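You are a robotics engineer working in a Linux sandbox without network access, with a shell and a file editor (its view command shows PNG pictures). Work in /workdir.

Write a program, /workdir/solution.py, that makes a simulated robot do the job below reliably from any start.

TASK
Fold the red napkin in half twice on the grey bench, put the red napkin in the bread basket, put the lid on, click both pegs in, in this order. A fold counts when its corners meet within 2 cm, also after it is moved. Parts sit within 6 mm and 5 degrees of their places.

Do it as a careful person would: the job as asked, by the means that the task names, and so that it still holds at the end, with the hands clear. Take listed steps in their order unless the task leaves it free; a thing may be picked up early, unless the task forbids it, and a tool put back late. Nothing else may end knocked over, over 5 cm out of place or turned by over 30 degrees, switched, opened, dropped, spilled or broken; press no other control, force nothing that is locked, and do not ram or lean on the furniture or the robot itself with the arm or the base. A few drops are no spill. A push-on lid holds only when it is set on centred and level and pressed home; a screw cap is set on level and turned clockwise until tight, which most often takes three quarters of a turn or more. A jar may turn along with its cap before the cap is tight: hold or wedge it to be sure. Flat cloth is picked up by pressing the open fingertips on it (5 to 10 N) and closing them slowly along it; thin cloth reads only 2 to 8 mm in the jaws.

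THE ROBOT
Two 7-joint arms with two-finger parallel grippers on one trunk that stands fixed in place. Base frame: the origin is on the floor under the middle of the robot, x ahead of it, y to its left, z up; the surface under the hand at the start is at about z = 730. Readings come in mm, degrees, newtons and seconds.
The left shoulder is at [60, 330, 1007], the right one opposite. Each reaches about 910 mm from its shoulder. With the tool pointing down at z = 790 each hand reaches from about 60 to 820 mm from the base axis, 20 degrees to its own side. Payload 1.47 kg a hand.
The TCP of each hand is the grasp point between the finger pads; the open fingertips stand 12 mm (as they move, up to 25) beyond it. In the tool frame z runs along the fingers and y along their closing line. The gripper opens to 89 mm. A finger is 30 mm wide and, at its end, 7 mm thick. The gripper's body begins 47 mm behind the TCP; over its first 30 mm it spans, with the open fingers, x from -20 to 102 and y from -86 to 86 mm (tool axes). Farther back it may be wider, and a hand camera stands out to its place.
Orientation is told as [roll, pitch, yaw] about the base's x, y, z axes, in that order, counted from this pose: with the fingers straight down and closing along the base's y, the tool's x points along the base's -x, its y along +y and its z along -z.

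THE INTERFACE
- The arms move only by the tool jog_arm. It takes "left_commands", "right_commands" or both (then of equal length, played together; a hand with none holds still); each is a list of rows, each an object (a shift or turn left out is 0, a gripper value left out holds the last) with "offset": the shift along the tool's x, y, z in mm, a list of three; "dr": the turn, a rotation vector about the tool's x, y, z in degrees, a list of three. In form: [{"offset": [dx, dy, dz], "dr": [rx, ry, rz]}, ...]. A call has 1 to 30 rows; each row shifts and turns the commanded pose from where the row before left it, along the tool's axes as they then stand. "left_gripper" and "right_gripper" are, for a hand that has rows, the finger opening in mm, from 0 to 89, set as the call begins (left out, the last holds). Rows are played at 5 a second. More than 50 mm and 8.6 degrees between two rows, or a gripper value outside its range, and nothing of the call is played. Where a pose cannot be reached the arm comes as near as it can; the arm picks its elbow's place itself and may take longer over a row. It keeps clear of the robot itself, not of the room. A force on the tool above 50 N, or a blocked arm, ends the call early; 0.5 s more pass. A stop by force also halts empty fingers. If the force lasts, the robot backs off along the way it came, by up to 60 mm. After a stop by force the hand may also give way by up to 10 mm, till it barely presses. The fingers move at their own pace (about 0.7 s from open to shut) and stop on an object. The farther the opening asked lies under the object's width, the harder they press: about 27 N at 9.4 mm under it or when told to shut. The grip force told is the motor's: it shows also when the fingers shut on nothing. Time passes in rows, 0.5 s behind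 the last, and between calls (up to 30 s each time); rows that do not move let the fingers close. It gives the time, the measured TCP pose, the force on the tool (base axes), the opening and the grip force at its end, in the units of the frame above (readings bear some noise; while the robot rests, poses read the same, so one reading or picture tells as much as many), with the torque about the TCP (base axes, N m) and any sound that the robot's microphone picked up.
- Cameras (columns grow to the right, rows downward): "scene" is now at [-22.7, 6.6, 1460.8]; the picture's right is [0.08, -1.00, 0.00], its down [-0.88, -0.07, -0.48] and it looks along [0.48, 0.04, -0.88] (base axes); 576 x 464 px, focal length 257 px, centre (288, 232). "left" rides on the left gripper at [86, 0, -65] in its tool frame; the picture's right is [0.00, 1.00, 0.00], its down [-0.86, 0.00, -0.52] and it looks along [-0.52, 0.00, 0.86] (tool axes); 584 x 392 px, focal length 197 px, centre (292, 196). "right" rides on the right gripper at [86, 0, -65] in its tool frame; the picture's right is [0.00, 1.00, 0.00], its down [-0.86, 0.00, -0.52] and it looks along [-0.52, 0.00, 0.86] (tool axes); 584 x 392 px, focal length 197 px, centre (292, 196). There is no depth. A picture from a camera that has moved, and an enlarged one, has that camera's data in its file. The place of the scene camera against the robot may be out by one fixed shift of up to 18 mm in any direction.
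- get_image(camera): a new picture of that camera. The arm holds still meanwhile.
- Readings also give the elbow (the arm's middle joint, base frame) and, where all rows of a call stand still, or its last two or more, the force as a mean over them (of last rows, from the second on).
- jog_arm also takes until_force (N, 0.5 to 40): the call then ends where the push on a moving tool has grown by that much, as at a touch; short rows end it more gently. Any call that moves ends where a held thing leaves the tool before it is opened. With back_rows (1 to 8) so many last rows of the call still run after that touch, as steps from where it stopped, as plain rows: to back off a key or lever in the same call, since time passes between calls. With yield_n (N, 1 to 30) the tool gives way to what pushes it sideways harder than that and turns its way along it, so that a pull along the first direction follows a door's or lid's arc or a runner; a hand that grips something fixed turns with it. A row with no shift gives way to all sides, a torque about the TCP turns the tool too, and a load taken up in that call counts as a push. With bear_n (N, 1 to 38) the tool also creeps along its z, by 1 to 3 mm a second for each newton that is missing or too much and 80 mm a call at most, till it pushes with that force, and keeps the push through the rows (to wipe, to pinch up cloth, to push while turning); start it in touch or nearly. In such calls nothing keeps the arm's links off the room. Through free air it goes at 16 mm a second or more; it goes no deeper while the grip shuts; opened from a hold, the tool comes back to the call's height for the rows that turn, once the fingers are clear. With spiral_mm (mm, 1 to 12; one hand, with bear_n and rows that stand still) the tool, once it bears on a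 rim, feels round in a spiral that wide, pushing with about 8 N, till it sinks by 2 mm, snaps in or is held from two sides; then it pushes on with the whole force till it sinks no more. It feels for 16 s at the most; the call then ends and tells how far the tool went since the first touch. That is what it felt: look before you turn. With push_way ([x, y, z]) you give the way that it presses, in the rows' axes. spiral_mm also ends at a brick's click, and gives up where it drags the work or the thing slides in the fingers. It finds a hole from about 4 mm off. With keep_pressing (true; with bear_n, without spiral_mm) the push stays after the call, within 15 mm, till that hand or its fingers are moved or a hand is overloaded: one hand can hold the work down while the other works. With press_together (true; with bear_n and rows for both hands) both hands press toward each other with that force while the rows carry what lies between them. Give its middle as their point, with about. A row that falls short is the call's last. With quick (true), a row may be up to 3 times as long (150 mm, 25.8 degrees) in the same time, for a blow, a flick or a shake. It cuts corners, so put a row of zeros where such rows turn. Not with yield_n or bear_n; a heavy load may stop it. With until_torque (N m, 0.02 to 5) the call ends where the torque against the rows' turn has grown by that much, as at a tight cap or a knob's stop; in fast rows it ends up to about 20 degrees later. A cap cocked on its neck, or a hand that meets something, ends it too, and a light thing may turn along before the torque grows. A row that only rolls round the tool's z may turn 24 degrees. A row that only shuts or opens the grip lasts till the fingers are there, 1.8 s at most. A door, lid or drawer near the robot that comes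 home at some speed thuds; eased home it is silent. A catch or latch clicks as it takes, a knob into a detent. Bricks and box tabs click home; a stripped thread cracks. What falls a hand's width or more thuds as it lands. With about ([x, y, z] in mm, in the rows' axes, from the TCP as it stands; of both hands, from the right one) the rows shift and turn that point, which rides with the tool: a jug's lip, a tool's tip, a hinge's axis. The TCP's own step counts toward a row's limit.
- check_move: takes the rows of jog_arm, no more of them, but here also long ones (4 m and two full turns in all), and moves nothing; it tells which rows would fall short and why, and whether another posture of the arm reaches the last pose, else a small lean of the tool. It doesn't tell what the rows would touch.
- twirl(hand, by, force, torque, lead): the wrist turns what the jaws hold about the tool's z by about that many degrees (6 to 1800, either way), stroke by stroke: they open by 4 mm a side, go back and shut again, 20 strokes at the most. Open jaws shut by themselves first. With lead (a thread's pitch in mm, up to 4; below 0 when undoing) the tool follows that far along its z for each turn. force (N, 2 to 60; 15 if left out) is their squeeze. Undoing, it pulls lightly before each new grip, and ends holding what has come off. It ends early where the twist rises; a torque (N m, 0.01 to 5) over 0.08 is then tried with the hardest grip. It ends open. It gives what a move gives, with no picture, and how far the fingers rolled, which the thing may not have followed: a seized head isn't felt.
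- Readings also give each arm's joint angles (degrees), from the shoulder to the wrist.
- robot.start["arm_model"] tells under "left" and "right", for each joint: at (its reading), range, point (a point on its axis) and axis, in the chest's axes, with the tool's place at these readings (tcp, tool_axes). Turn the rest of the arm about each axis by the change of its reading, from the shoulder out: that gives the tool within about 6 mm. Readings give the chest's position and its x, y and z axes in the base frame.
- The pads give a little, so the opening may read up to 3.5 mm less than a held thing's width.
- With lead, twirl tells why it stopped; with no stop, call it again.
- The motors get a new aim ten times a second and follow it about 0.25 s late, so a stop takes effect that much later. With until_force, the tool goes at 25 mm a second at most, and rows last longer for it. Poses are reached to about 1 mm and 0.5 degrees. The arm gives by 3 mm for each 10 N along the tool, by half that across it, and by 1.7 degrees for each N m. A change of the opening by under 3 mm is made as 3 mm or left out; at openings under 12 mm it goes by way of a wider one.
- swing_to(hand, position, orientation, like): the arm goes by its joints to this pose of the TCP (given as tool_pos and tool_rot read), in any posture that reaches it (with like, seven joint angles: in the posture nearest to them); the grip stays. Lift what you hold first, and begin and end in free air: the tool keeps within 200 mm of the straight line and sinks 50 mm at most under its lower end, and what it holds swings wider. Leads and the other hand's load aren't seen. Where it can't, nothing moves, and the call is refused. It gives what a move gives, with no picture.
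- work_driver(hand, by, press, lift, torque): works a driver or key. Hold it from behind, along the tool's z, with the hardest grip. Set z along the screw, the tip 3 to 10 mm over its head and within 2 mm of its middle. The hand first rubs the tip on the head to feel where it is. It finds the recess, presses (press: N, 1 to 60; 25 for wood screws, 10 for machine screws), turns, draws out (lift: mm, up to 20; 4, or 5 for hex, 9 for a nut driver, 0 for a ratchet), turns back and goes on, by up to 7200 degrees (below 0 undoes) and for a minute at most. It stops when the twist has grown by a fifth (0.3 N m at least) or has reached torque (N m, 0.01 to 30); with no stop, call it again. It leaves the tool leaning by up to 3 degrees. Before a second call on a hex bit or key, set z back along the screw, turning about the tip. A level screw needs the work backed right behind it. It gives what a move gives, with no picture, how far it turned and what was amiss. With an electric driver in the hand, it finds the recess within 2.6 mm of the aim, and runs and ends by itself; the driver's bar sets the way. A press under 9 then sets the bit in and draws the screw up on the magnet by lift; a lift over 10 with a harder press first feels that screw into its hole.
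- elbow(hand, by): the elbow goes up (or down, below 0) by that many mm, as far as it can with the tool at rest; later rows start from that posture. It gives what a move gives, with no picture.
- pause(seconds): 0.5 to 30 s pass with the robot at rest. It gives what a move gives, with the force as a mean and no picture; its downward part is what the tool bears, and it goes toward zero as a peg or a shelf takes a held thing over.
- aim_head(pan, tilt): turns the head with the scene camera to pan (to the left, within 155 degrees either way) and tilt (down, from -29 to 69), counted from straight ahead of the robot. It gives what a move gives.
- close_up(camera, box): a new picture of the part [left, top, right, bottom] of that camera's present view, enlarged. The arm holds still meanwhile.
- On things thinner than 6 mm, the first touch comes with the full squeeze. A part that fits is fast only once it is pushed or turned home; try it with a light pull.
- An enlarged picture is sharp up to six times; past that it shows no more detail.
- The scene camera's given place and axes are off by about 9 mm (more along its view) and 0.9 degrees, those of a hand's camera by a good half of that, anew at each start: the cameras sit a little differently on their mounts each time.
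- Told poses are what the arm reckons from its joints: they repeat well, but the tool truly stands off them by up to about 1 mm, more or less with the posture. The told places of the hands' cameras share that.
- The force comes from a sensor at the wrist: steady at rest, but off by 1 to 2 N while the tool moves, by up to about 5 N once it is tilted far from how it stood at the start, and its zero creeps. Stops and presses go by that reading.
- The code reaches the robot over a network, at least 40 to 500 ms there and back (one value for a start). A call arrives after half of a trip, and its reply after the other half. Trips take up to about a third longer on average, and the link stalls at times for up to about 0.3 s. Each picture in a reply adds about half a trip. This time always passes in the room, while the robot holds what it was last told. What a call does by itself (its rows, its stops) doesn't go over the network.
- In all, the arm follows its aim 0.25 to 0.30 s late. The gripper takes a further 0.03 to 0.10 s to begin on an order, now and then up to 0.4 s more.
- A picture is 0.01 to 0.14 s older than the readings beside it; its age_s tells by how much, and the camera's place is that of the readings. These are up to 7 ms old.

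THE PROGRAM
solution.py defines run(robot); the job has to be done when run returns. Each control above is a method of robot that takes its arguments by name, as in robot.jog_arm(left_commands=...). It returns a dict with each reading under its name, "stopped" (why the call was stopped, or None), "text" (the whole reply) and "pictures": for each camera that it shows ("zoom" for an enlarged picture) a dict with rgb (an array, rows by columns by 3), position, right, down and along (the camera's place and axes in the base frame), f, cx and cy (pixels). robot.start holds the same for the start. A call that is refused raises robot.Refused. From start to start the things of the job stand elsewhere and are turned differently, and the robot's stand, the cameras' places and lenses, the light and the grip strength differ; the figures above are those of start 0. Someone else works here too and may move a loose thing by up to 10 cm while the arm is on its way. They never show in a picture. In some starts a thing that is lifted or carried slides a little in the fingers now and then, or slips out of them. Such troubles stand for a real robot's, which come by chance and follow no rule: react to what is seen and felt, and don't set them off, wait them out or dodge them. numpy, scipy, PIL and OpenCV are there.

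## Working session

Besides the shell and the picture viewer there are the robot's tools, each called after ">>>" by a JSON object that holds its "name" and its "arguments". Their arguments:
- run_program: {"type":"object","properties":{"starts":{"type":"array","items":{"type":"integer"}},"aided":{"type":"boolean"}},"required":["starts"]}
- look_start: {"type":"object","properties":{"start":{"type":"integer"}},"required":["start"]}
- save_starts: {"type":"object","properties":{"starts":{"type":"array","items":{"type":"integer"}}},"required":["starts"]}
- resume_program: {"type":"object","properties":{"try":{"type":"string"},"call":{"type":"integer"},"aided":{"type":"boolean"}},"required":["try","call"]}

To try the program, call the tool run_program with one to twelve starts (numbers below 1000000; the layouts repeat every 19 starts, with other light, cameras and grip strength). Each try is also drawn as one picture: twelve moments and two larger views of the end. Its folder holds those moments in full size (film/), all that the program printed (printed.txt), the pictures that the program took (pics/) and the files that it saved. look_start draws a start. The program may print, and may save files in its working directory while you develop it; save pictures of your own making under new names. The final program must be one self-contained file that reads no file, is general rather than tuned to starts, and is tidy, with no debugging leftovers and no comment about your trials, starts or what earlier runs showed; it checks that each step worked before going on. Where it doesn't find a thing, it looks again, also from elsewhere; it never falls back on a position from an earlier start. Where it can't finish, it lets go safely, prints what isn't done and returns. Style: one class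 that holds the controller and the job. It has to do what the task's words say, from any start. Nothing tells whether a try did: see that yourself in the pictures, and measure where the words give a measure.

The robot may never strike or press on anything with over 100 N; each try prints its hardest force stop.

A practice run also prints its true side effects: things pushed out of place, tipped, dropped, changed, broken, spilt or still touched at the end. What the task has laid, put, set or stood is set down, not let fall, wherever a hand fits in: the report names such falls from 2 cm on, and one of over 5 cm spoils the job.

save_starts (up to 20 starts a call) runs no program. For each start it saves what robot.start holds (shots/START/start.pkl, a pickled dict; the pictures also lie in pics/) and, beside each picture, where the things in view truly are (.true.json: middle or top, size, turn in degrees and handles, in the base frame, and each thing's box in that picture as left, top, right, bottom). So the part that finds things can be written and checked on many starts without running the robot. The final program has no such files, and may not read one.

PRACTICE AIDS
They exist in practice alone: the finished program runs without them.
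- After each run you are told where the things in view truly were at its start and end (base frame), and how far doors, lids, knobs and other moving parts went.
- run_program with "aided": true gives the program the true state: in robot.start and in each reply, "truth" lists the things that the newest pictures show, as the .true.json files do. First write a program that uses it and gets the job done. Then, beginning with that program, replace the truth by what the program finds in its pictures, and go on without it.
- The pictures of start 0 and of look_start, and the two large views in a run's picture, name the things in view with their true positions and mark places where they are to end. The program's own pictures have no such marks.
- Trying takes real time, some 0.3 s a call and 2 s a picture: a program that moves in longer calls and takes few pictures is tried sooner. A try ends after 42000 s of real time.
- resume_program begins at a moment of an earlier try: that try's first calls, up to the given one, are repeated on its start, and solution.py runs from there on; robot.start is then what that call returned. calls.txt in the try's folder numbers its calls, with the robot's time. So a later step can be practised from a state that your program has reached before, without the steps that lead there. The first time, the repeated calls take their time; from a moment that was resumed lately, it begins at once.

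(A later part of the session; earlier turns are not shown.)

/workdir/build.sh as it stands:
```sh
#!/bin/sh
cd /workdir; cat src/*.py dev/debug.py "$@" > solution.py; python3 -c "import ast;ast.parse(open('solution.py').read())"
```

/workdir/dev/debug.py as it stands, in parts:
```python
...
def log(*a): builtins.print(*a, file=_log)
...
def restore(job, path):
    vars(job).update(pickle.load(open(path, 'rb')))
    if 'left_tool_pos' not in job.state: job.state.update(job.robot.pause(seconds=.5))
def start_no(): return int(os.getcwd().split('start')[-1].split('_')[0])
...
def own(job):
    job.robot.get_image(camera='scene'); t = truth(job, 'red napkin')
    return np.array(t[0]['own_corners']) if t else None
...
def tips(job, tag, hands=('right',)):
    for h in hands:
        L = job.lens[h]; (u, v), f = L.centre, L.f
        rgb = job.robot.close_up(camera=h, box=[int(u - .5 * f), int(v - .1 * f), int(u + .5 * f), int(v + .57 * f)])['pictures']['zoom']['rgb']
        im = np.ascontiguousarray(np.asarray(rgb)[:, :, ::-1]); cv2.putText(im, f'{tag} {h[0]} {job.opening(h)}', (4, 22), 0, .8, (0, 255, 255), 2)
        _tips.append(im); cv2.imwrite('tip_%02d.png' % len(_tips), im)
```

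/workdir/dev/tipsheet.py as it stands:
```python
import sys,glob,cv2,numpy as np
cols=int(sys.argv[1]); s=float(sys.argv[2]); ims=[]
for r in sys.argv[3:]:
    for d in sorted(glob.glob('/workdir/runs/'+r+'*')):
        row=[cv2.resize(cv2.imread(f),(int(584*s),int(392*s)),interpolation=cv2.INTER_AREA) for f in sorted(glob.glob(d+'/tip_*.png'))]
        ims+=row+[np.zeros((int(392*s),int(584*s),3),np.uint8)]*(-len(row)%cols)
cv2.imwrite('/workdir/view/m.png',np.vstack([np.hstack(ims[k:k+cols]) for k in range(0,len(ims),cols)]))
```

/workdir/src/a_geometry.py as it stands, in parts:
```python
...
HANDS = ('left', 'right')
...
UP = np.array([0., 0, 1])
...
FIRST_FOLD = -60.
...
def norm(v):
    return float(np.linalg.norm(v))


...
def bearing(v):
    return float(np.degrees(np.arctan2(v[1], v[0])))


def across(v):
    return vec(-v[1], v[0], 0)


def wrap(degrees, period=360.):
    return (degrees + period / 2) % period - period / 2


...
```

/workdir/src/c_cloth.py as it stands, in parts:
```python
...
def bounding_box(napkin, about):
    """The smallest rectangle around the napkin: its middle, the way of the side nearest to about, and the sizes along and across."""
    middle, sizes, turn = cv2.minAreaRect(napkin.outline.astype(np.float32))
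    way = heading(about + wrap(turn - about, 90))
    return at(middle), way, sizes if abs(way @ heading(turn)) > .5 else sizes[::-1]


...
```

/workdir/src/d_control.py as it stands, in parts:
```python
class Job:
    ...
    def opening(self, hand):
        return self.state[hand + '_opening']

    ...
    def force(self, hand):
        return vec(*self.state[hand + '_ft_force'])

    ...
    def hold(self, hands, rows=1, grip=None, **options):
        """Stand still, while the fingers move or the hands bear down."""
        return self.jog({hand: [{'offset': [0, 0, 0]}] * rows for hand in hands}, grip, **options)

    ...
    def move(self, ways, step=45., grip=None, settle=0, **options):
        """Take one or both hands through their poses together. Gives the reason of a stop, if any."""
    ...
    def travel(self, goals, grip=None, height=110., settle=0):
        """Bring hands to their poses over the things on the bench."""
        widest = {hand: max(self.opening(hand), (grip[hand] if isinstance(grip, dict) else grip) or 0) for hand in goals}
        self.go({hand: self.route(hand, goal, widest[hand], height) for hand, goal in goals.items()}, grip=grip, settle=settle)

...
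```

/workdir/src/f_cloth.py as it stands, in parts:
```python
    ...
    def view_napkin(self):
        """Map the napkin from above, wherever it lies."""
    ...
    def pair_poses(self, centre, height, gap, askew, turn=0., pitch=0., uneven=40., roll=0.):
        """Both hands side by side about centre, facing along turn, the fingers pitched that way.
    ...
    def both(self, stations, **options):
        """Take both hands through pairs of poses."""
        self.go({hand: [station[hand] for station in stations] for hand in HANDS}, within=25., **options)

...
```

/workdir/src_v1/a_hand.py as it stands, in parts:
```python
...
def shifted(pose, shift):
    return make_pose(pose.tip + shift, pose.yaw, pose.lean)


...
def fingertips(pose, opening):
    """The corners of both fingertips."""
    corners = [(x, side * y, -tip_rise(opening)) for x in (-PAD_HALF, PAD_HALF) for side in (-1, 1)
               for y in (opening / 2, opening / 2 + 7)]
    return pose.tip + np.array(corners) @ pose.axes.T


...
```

>>> {"name": "resume_program", "arguments": {"try": "058_start28", "call": 95, "aided": true}}

```text
start 28: the program ran to its end; ended at 240 s after 22 calls; force stops 0; side effects: bread napkin is still touched; picture: runs/081_start28/film.png
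truly, at the start (base frame, mm): red napkin middle [446.0, 128.0, 751.0], its own corners [[553.0, 190.0, 738.0], [494.0, 74.0, 731.0], [505.0, 88.0, 750.0], [309.0, 195.0, 731.0]], 28% lying open; grey bench top [475.0, 140.0, 730.0], turned -90.0 degrees; bread basket top [379.0, -209.0, 734.0], turned -9.0 degrees; bread basket middle [379.0, -209.0, 757.0], turned -9.0 degrees; woven basket lid middle [397.0, 599.0, 757.0], turned -107.0 degrees; red lid peg middle [365.0, 352.0, 740.0], turned 22.0 degrees; red lid peg middle [260.0, 217.0, 740.0], turned 82.0 degrees
truly, at the end (base frame, mm): red napkin middle [397.0, 200.0, 857.0], its own corners [[445.0, 121.0, 791.0], [452.0, 123.0, 798.0], [427.0, 111.0, 793.0], [434.0, 116.0, 793.0]], 6% lying open; grey bench top [475.0, 140.0, 730.0], turned -90.0 degrees; bread basket top [379.0, -209.0, 734.0], turned -9.0 degrees; bread basket middle [379.0, -209.0, 757.0], turned -9.0 degrees; woven basket lid middle [397.0, 599.0, 757.0], turned -107.0 degrees; red lid peg middle [370.0, 397.0, 741.0], turned 47.0 degrees; red lid peg middle [277.0, 392.0, 741.0], turned -90.0 degrees
```

>>> {"name": "resume_program", "arguments": {"try": "058_start30", "call": 95, "aided": true}}

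```text
start 30: the program ran to its end; ended at 245 s after 22 calls; force stops 0; side effects: bread napkin is still touched; picture: runs/082_start30/film.png
truly, at the start (base frame, mm): red napkin middle [569.0, 9.0, 754.0], its own corners [[657.0, 98.0, 736.0], [614.0, -18.0, 731.0], [642.0, -4.0, 777.0], [515.0, 84.0, 731.0]], 22% lying open; bread basket top [631.0, -361.0, 734.0], turned 3.0 degrees; bread basket middle [631.0, -361.0, 757.0], turned 3.0 degrees; woven basket lid middle [511.0, 324.0, 757.0], turned -88.0 degrees; red lid peg middle [732.0, 328.0, 740.0], turned 2.0 degrees; red lid peg middle [820.0, 224.0, 740.0], turned 75.0 degrees
truly, at the end (base frame, mm): red napkin middle [516.0, 50.0, 860.0], its own corners [[571.0, -25.0, 797.0], [590.0, 6.0, 833.0], [562.0, -39.0, 804.0], [566.0, -29.0, 798.0]], 7% lying open; grey bench top [625.0, -10.0, 730.0], turned -90.0 degrees; bread basket top [631.0, -361.0, 734.0], turned 3.0 degrees; bread basket middle [631.0, -361.0, 757.0], turned 3.0 degrees; woven basket lid middle [510.0, 366.0, 757.0], turned -91.0 degrees; red lid peg middle [732.0, 328.0, 740.0], turned 2.0 degrees; red lid peg middle [820.0, 224.0, 740.0], turned 75.0 degrees
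```

```bash
cd /workdir; grep -h "RES\|Error" runs/08[012]*/log.txt | grep -v sides | cut -c1-200; python3 dev/tipsheet.py 4 .75 080 081 082
```

```text
RES drag 40.0 [-33. -32.  27.  27.] [-28. -28. -31. -27.] 2.7
RES drag 80 [-45. -44.  41.  41.] [-57. -59. -59. -56.] 2.7
RES moved [-46. -61.  43.  45.] [-57. -53. -60. -57.]
RES hanging z [47. 71. 42. 47.] u [105. 107.  99.  98.] 2.7 11.9
RES drag 40.0 [-37. -38.  31.  30.] [-22. -23. -27. -25.] 3.7
RES drag 80 [-53. -55.  49.  49.] [-48. -49. -52. -52.] 3.7
RES moved [-64. -68.  61.  60.] [-45. -46. -49. -47.]
RES hanging z [61. 68. 63. 63.] u [110. 113. 110. 111.] 3.7 3.7
RES drag 40.0 [-36. -37.  30.  26.] [-22. -24. -27. -24.] 4.3
RES drag 80 [-51. -51.  48.  45.] [-52. -54. -53. -51.] 4.3
RES moved [-69. -95.  62.  58.] [-44. -46. -49. -46.]
RES hanging z [ 67. 102.  74.  68.] u [111.  93. 118. 112.] 4.3 6.5
```

View /workdir/view/m.png

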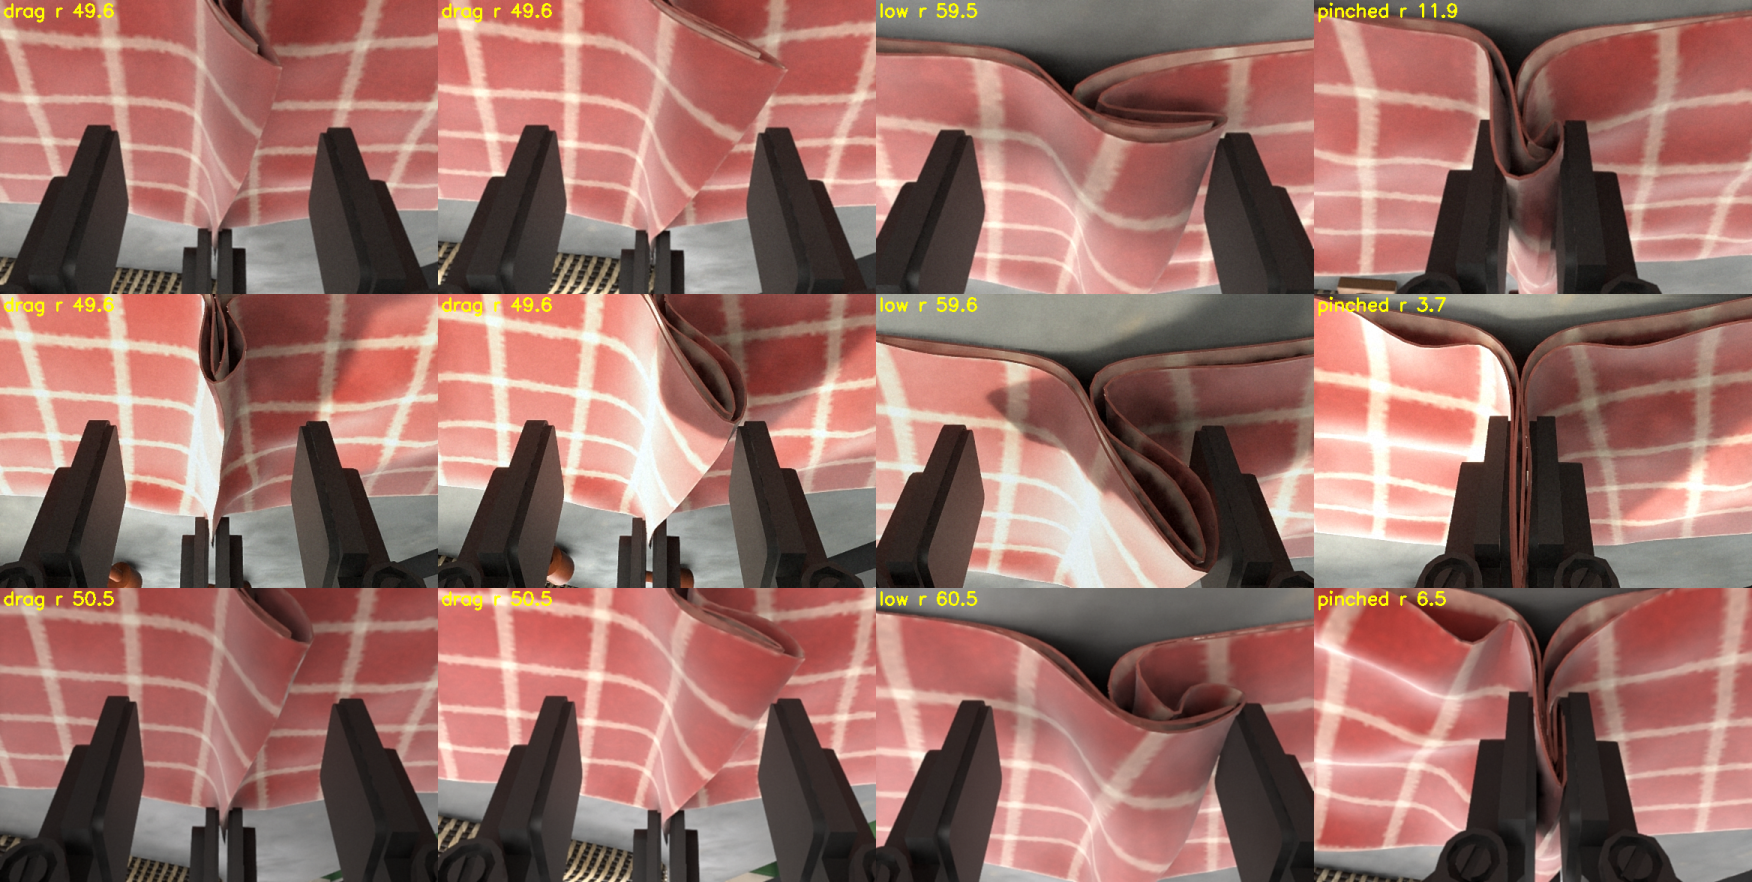

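```bash
cd /workdir; cat > dev/k5.py <<'E'
def test(job, op, F, inset, drag):
    nap = job.view_napkin(); centre, way, (width, length) = bounding_box(nap, FIRST_FOLD)
    Q0 = own(job)
    c = centre; a, b = c - (width / 2 - 22) * way, c + (width / 2 - inset) * way
    poses = job.pair_poses((a + b) / 2, 0, norm(a - b), dict.fromkeys(HANDS, 0), wrap(bearing(a - b) - 90), uneven=2.)
    job.travel({h: shifted(p, UP * (25 if h == 'left' else 35)) for h, p in poses.items()}, grip=op)
    def pinch(h, F):
        pose = poses[h]; low = shifted(pose, UP * (2 + pose.tip[2] - fingertips(pose, op)[:, 2].min()))
        job.move({h: low}, step=6., until_force=F)
        for _ in range(5):
            job.hold([h], 2, bear_n=F)
            if job.force(h)[2] > F / 2: break
        job.hold([h], 1, grip=0, bear_n=F)
    pinch('left', F)
    pose = poses['right']; low = {'left': shifted(poses['left'], UP * 15), 'right': shifted(pose, UP * (6 + pose.tip[2] - fingertips(pose, 0)[:, 2].min()))}
    job.move({h: [p, shifted(p, -drag * way)] for h, p in low.items()}, step=10., settle=1); tips(job, 'drag')
    Q = own(job); log('RES drag', ((Q - Q0) @ across(way)).round(), ((Q - Q0) @ way).round(), job.opening('left'))
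    poses = {h: shifted(p, -drag * way) for h, p in poses.items()}; c = c - drag * way
    job.hold(['right'], 1, grip=0); job.move({'right': shifted(poses['right'], UP * 18)}); tips(job, 'pinched')
    Q = own(job); log('RES moved', ((Q - Q0) @ across(way)).round(), ((Q - Q0) @ way).round())
    job.both([{h: shifted(p, UP * 185) for h, p in poses.items()}], step=25., settle=3)
    Q = own(job); log('RES hanging z', Q[:, 2] - 730, 'u', ((Q - c) @ way).round(), job.opening('left'), job.opening('right'))
def main(job):
    restore(job, '../058_start%d/state_half.pkl' % start_no())
    test(job, 48, 12, 27, 26)
E
./build.sh dev/k5.py
```

```text
(no output)
```

>>> {"name": "resume_program", "arguments": {"try": "058_start21", "call": 103, "aided": true}}

```text
start 21: the program ran to its end; ended at 241 s after 16 calls; force stops 0; side effects: bread napkin is still touched; picture: runs/083_start21/film.png
truly, at the start (base frame, mm): red napkin middle [526.0, -34.0, 748.0], its own corners [[641.0, 12.0, 734.0], [553.0, -87.0, 731.0], [552.0, -162.0, 749.0], [427.0, 89.0, 731.0]], 32% lying open; bread basket top [602.0, -346.0, 734.0], turned -153.0 degrees; bread basket middle [602.0, -346.0, 757.0], turned -153.0 degrees; woven basket lid middle [458.0, 342.0, 757.0], turned 16.0 degrees; red lid peg middle [607.0, 93.0, 740.0], turned 148.0 degrees; red lid peg middle [692.0, 43.0, 740.0], turned -157.0 degrees
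truly, at the end (base frame, mm): red napkin middle [508.0, 14.0, 845.0], its own corners [[551.0, -62.0, 765.0], [565.0, -53.0, 776.0], [540.0, -63.0, 770.0], [539.0, -62.0, 769.0]], 5% lying open; grey bench top [575.0, -10.0, 730.0], turned -90.0 degrees; bread basket top [602.0, -346.0, 734.0], turned -153.0 degrees; bread basket middle [602.0, -346.0, 757.0], turned -153.0 degrees; woven basket lid middle [457.0, 370.0, 757.0], turned 16.0 degrees; red lid peg middle [717.0, 246.0, 741.0], turned -91.0 degrees; red lid peg middle [707.0, 305.0, 741.0], turned -91.0 degrees
```

>>> {"name": "resume_program", "arguments": {"try": "058_start28", "call": 95, "aided": true}}

```text
start 28: the program ran to its end; ended at 237 s after 16 calls; force stops 0; side effects: bread napkin is still touched; picture: runs/084_start28/film.png
truly, at the start (base frame, mm): red napkin middle [446.0, 128.0, 751.0], its own corners [[553.0, 190.0, 738.0], [494.0, 74.0, 731.0], [505.0, 88.0, 750.0], [309.0, 195.0, 731.0]], 28% lying open; grey bench top [475.0, 140.0, 730.0], turned -90.0 degrees; bread basket top [379.0, -209.0, 734.0], turned -9.0 degrees; bread basket middle [379.0, -209.0, 757.0], turned -9.0 degrees; woven basket lid middle [397.0, 599.0, 757.0], turned -107.0 degrees; red lid peg middle [365.0, 352.0, 740.0], turned 22.0 degrees; red lid peg middle [260.0, 217.0, 740.0], turned 82.0 degrees
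truly, at the end (base frame, mm): red napkin middle [421.0, 159.0, 843.0], its own corners [[460.0, 93.0, 756.0], [480.0, 89.0, 775.0], [449.0, 77.0, 773.0], [448.0, 91.0, 756.0]], 6% lying open; grey bench top [475.0, 140.0, 730.0], turned -90.0 degrees; bread basket top [379.0, -209.0, 734.0], turned -9.0 degrees; bread basket middle [379.0, -209.0, 757.0], turned -9.0 degrees; woven basket lid middle [397.0, 599.0, 757.0], turned -107.0 degrees; red lid peg middle [370.0, 397.0, 741.0], turned 47.0 degrees; red lid peg middle [277.0, 392.0, 741.0], turned -90.0 degrees
```

>>> {"name": "resume_program", "arguments": {"try": "058_start30", "call": 95, "aided": true}}

```text
start 30: the program ran to its end; ended at 236 s after 16 calls; force stops 0; side effects: bread napkin is still touched; picture: runs/085_start30/film.png
truly, at the start (base frame, mm): red napkin middle [569.0, 9.0, 754.0], its own corners [[657.0, 98.0, 736.0], [614.0, -18.0, 731.0], [642.0, -4.0, 777.0], [515.0, 84.0, 731.0]], 22% lying open; bread basket top [631.0, -361.0, 734.0], turned 3.0 degrees; bread basket middle [631.0, -361.0, 757.0], turned 3.0 degrees; woven basket lid middle [511.0, 324.0, 757.0], turned -88.0 degrees; red lid peg middle [732.0, 328.0, 740.0], turned 2.0 degrees; red lid peg middle [820.0, 224.0, 740.0], turned 75.0 degrees
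truly, at the end (base frame, mm): red napkin middle [533.0, 14.0, 842.0], its own corners [[574.0, -48.0, 755.0], [600.0, -41.0, 787.0], [573.0, -67.0, 772.0], [571.0, -49.0, 758.0]], 7% lying open; grey bench top [625.0, -10.0, 730.0], turned -90.0 degrees; bread basket top [631.0, -361.0, 734.0], turned 3.0 degrees; bread basket middle [631.0, -361.0, 757.0], turned 3.0 degrees; woven basket lid middle [510.0, 366.0, 757.0], turned -91.0 degrees; red lid peg middle [732.0, 328.0, 740.0], turned 2.0 degrees; red lid peg middle [820.0, 224.0, 740.0], turned 75.0 degrees
```

```bash
cd /workdir; grep -h "RES\|Error" runs/08[345]*/log.txt | grep -v sides | cut -c1-200; python3 dev/tipsheet.py 2 .7 083 084 085; cat src/e_rigid.py
```

```text
RES drag [-25. -25.  22.  21.] [-20. -21. -20. -17.] 4.1
RES moved [-47. -45.  42.  39.] [-4. -7. -6. -6.]
RES hanging z [35. 46. 40. 39.] u [98. 96. 93. 92.] 4.1 3.1
RES drag [-22. -24.  18.  17.] [-17. -17. -20. -17.] 3.3
RES moved [-32. -42.  40.  25.] [ -9.  -3.  -4. -11.]
RES hanging z [26. 45. 43. 26.] u [ 89. 102.  96.  84.] 3.3 3.3
RES drag [-30. -31.  16.  14.] [-19. -20. -21. -20.] 3.2
RES moved [-31. -40.  40.  19.] [-19. -15.  -4. -17.]
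RES hanging z [25. 57. 42. 28.] u [78. 85. 94. 77.] 3.2 3.2

    # ------------------------------------------------------------ the lid

    def set_down(self, hand, pose, early=14., late=5., force=4.):
        """Lower what a hand holds till it touches, about at pose. Gives how far over pose that was."""
        self.travel({hand: shifted(pose, UP * early)}, height=early + pose.tip[2] - BENCH_Z)
        self.move({hand: shifted(pose, -UP * late)}, step=4., until_force=force)
        return self.pose(hand).tip[2] - pose.tip[2]

    def let_go(self, hand, opening, rise=60.):
        """Open a little and rise."""
        self.hold([hand], 1, grip=opening)
        pose = self.pose(hand)
        self.go({hand: [shifted(pose, -25 * pose.axes[:, 2]), self.hover(hand, pose, rise, opening)]}, step=25.)

    def carry_lid(self, hand, centre, yaw=None, level=0.):
        """Take the lid by its knob and set it down at centre, with its holes along yaw, so high over the bench."""
        lid = self.lid
        self.locate(hand, lid)
        yaw = lid.yaw if yaw is None else yaw
        options = [(wrist_yaw(hand, lid.centre, lid.yaw + 90 + a), wrist_yaw(hand, centre, yaw + 90 + b))
                   for a in (0, 180) for b in (0, 180)]
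        (pick_yaw, _), (put_yaw, _) = min(options, key=lambda o: max(o[0][1], o[1][1], 110) + .3 * abs(o[0][0] - o[1][0]))
        pick = self.aim(hand, at(lid.centre, KNOB_GRIP), pick_yaw, 50)
        self.travel({hand: shifted(pick, UP * 75)}, grip=50, settle=1)
        pair = find_hole_pair(self.picture(hand), lid.centre, TAB_TOP, LID_HOLE)
        if not pair or norm(pair.centre - lid.centre) > 8:
            raise RuntimeError('the lid is no longer where it was')
        pick = shifted(pick, pair.centre - lid.centre)
        self.go({hand: shifted(pick, UP * 22)})
        if self.move({hand: pick}, step=6., until_force=8):
            raise RuntimeError('the fingers landed on the knob')
        self.hold([hand], 1, grip=0)
        if not 12 < self.opening(hand) < 36:
            raise RuntimeError('the knob was missed')
        held = self.pose(hand)
        put = make_pose(at(centre, held.tip[2] - BENCH_Z + level), put_yaw, spin(UP * (put_yaw - pick_yaw)) @ held.lean)
        self.make_room(hand, centre)
        high = KNOB_GRIP + 75
        self.go({hand: shifted(held, UP * 75)}, step=20.)
        self.go({hand: make_pose(at(centre, high), put.yaw, put.lean)}, step=30.)
        if self.opening(hand) < 12:
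            raise RuntimeError('the lid slipped out')
        lid.centre, lid.yaw = at(centre), yaw
        early = self.set_down(hand, put, early=26.)
        self.let_go(hand, 50)
        return early

    # ------------------------------------------------------------ the pegs

    def examine(self, hand, peg):
        """Look at a peg from close above. Gives the peg as it lies now."""
        centre = peg.centre
        for _ in range(3):
            found = self.note_pegs(self.look(hand, centre, 60, 200, pitch=0., grip=40), make_grid(centre, 60, .5))
            if found and min(norm(peg.centre - centre) for peg in found) < 30:
                return min(found, key=lambda peg: norm(peg.centre - centre))
            found = found or self.note_pegs(self.look(hand, centre, 190, 380), make_grid(centre, 190, 1.2))
            if not found:
                break
            centre = min((peg.centre for peg in found), key=lambda place: norm(place - centre))
        raise RuntimeError('a peg is no longer where it was')

    def peg_grips(self, hand, peg, by_pin=False):
        """Ways to take a lying peg as (cost, pose, opening), best first: across its head, or else by its ends."""
        kinds = [(offset, askew, 38 + abs(askew) / 4, abs(offset + 11) + abs(askew) / 2)
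                 for offset in (-19, -11, -3, 3) for askew in (0, -12, 12)]
        kinds += [(0, 90 + askew, 58, 25 + abs(askew)) for askew in (0, -6, 6)]
        kinds = [(offset, turn + flip, opening, cost) for offset, turn, opening, cost in kinds for flip in (0, 180)]
        grips = []
        for offset, turn, opening, cost in [(PIN_GRIP, 180, 26, 0)] if by_pin else kinds:
            yaw = bearing(peg.way) + turn
            tip = at(peg.centre + offset * peg.way, 5)
            pitch = self.aim(hand, tip, yaw, opening, uneven=7.).lean @ heading(yaw)
            pose = self.aim(hand, tip + .18 * pitch * heading(yaw), yaw, opening, uneven=7.)
            sink = min(fingertips(pose, width)[:, 2].min() for width in (opening, opening - 14)) - BENCH_Z - 1.5
            pose = shifted(pose, -UP * sink)
            cost += self.strain(hand, pose, opening, [peg]) + .03 * wrist_yaw(hand, pose.tip, yaw)[1]
            grips.append((cost + by_pin * 2 * norm(pose.lean), pose, opening))
        return sorted(grips, key=lambda grip: grip[0])

    def take_peg(self, hand, peg, pose, opening):
        """Close a hand on a lying peg. Gives the pose at which it was taken."""
        self.make_room(hand, pose.tip)
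        self.travel({hand: shifted(pose, -pose.axes[:, 2] * 28)}, grip=opening, height=80.)
        if self.move({hand: pose}, step=6., until_force=8) and self.pose(hand).tip[2] > pose.tip[2] + 4:
            raise RuntimeError('the fingers landed on something beside the peg')
        self.hold([hand], 1, grip=40 if opening > 50 else 0)
        if not self.holding(hand):
            raise RuntimeError('the peg was missed')
        self.pegs = [other for other in self.pegs if other is not peg]
        return self.pose(hand)

    def move_peg(self, hand, peg, spot):
        """Bring a peg to spot, its pin away from the robot; one that lies by the wall is only drawn off it."""
        _, pose, opening = self.peg_grips(hand, peg)[0]
        held = self.take_peg(hand, peg, pose, opening)
        if opening > 50:
            spot, rotation = peg.centre - vec(85, 0, 0), np.eye(3)
            self.go({hand: shifted(held, vec(-85, 0, 1.5))}, step=12.)
        else:
            middle = bearing(outward(hand, spot)) + 180
            turns = [wrap(way - bearing(peg.way)) + lap for way in (0, 45, -45, 90) for lap in (-360, 0, 360)]
            turn = next((turn for turn in turns if abs(held.yaw + turn - middle) < 140), middle - held.yaw)
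            rotation = spin(UP * turn)
            put = make_pose(at(spot, PEG_RADIUS) + rotation @ (held.tip - peg.centre), held.yaw + turn, rotation @ held.lean)
            self.make_room(hand, spot)
            self.travel({hand: shifted(put, UP * 10)}, height=self.headroom(held.tip, spot))
            if not self.holding(hand):
                raise RuntimeError('the peg slipped out')
            self.move({hand: shifted(put, -UP * 1.5)}, step=4., until_force=3)
        self.let_go(hand, opening)
        self.pegs.append(SimpleNamespace(centre=at(spot, PEG_RADIUS), way=rotation @ peg.way, whole=True))
        return self.pegs[-1]

    def lay_peg(self, hand, peg):
        """Lay down a peg that stands on its head."""
        way = unit(at((self.wall - BENCH_DEPTH / 2, 0)) - at(peg.centre))
        pose = self.aim(hand, at(peg.centre, 8), bearing(way), 44)
        held = self.take_peg(hand, peg, pose, 44)
        tilted = make_pose(at(peg.centre + 40 * way, 22), held.yaw, -way * 45)
        self.go({hand: [shifted(held, UP * 25), shifted(tilted, UP * 12)]}, step=20.)
        self.move({hand: shifted(tilted, -UP * 12)}, step=4., until_force=3)
        self.let_go(hand, 44)

    def headroom(self, start, end):
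        """How high fingertips have to pass between two places."""
        points = np.linspace(start, end, 30)
        return 105. if min(weave_distance(points, thing).min() for thing in (self.lid, self.basket)) < 70 else 38.

    def fetch_peg(self):
        """Take a loose peg by its pin with the left hand."""
        if not self.pegs:
            raise RuntimeError('no loose peg is seen')
        peg = min(self.pegs, key=lambda peg: self.peg_grips('left', peg, by_pin=True)[0][0])
        for _ in range(5):
            hand = 'left' if peg.centre[1] > -100 else 'right'
            peg = self.examine(hand, peg)
            if not peg.whole:
                self.lay_peg(hand, peg)
                continue
            cost, pose, opening = self.peg_grips('left', peg, by_pin=True)[0]
            if hand == 'left' and cost < 12:
                return self.take_peg(hand, peg, pose, opening)
            near = (peg.centre[:2] + 2 * vec(self.wall - 320, 130)) / 3
            spot = self.free_spot({hand, 'left'}, 70, lambda xy: np.linalg.norm(xy - near, axis=1), [peg], edge=130, back=200)
            peg = self.move_peg(hand, peg, spot)
        raise RuntimeError('the peg does not lie so that its pin can be taken')

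    def hand_over(self, insert, seat):
        """Pass the peg, held by its pin, to the right hand, so that it hangs upright at the pose insert."""
        head_way = unit((0, -1, 1))
        place = vec(min(self.wall - 300, 540), max(self.basket.centre[1] + 380, 40), BENCH_Z + 75)
        give = make_pose(place, 270, (0, -45, 0))
        top = place - give.axes[:, 2] * (PEG_RADIUS - 1.5) + head_way * (PIN_GRIP + PEG_LENGTH / 2)
        frame = tool_axes(180, (0, 45, 0)) @ tool_axes(insert.yaw).T
        take = make_pose(top + frame @ (insert.tip - seat), *yaw_and_lean(frame @ insert.axes))
        take.yaw = wrist_yaw('right', take.tip, take.yaw)[0]
        self.travel({'left': give, 'right': shifted(take, head_way * 60)}, grip={'left': 0, 'right': 40}, height=75.)
        if not self.holding('left'):
            raise RuntimeError('the peg slipped out')
        self.go({'left': give, 'right': shifted(take, head_way * 22)}, settle=1)
        if self.move({'right': take}, step=6., until_force=6):
            raise RuntimeError('the right hand met the peg end on')
        self.hold(['right'], 1, grip=0)
        if not 14 < self.opening('right') < 25:
            raise RuntimeError('the right hand missed the peg')
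        self.hold(['left'], 1, grip=40)
        self.go({'left': shifted(give, -give.axes[:, 2] * 60)}, step=20., settle=1)

    def hole_pose(self, hole, outside, height, opening):
        """The right hand's pose so far outside and over the top of a seated peg, closing along the lid's rim."""
        out = unit(at(hole) - self.basket.centre)
        poses = [self.aim('right', at(hole, PEG_TOP + height) + outside * out, bearing(way), opening) for way in (out, -out)]
        return min(poses, key=lambda pose: self.strain('right', pose, opening, [self.basket, self.lid]))

    def stand_peg(self, index):
        """Stand a peg in one of the holes, through the lid's tab."""
        if not self.holding('right'):
            self.fetch_peg()
            hole = self.basket.holes[index]
            self.hand_over(self.hole_pose(hole, 3, -HEAD_GRIP, 40), at(hole, PEG_TOP))
        hole, sightings = self.basket.holes[index], []
        middle = bearing(outward('right', hole)) + 180
        for yaw in sorted((middle - 90, middle + 90), key=lambda yaw: abs(yaw - self.pose('right').yaw)):
            sightings += find_holes(self.look('right', hole, 35, 200, yaw, 0.), hole, BLOCK_TOP, BASKET_HOLE, 25)[:1]
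        if len(sightings) < 2 or norm(sightings[0][1] - sightings[1][1]) > 8:
            raise RuntimeError('the hole for the peg is not seen')
        self.basket.holes[index] = (sightings[0][1] + sightings[1][1]) / 2
        insert = self.hole_pose(self.basket.holes[index], 3, -HEAD_GRIP, 40)
        self.travel({'right': shifted(insert, UP * 30)}, height=110., settle=1)
        if not self.holding('right'):
            raise RuntimeError('the peg slipped out')
        self.move({'right': shifted(insert, UP * 2)}, step=4., until_force=10)
        if self.pose('right').tip[2] - insert.tip[2] > 11:
            self.hold(['right'], 3, bear_n=10, spiral_mm=4)
        pose = self.pose('right')
        if pose.tip[2] - insert.tip[2] > 11:
            self.go({'right': shifted(pose, UP * 30)}, step=15.)
            raise RuntimeError('the peg does not enter its hole')
        self.basket.holes[index] += (pose.tip - insert.tip) * vec(1, 1, 0)
        self.let_go('right', 40, 38.)

    def press_peg(self, index):
        """Click a standing peg home with closed fingers.

        A slow push would tip the basket, so the pushes are short, each a little deeper than the last.
        """
        pose = self.hole_pose(self.basket.holes[index], 0, 0, 0)
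        inward = -outward('right', pose.tip)
        self.hold(['right'], 1, grip=0)
        self.travel({'right': shifted(pose, UP * 18)}, height=PEG_TOP + 24, settle=1)
        for depth in (14, 21, 25, 29, 33, 37, 37, 0):
            if not self.move({'right': shifted(pose, -UP * 4)}, step=3., until_force=2):
                break
            top = self.pose('right')
            if top.tip[2] - pose.tip[2] < (4 if self.snaps > index else 1.5):
                self.go({'right': self.hover('right', pose, 50, 0)})
                return
            if depth:
                self.move({'right': shifted(top, 2 * inward - 2.5 * UP)}, settle=1)
                top = self.pose('right')
                self.move({'right': [shifted(top, depth * (BEND * inward - UP)), shifted(top, 2.5 * UP - 2 * inward),
                                     shifted(top, 12 * UP - 2 * inward)]}, limit=True)
        raise RuntimeError('the peg does not click in')

    def peg_stands(self, index):
        """Whether a peg's head shows over one of the holes."""
        top = at(self.basket.holes[index], PEG_TOP + 4)
        grid = make_grid(top, 40, .7)
        head = colours(*top_view(self.look('right', top, 50, 200, pitch=0.), grid, PEG_TOP + 4)).peg
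        return head[np.linalg.norm(grid.xy - top[:2], axis=-1) < 12].mean() > .35

    def click_peg(self, index, again):
        if not (again and not self.holding('right') and self.peg_stands(index)):
            self.stand_peg(index)
        self.press_peg(index)
```

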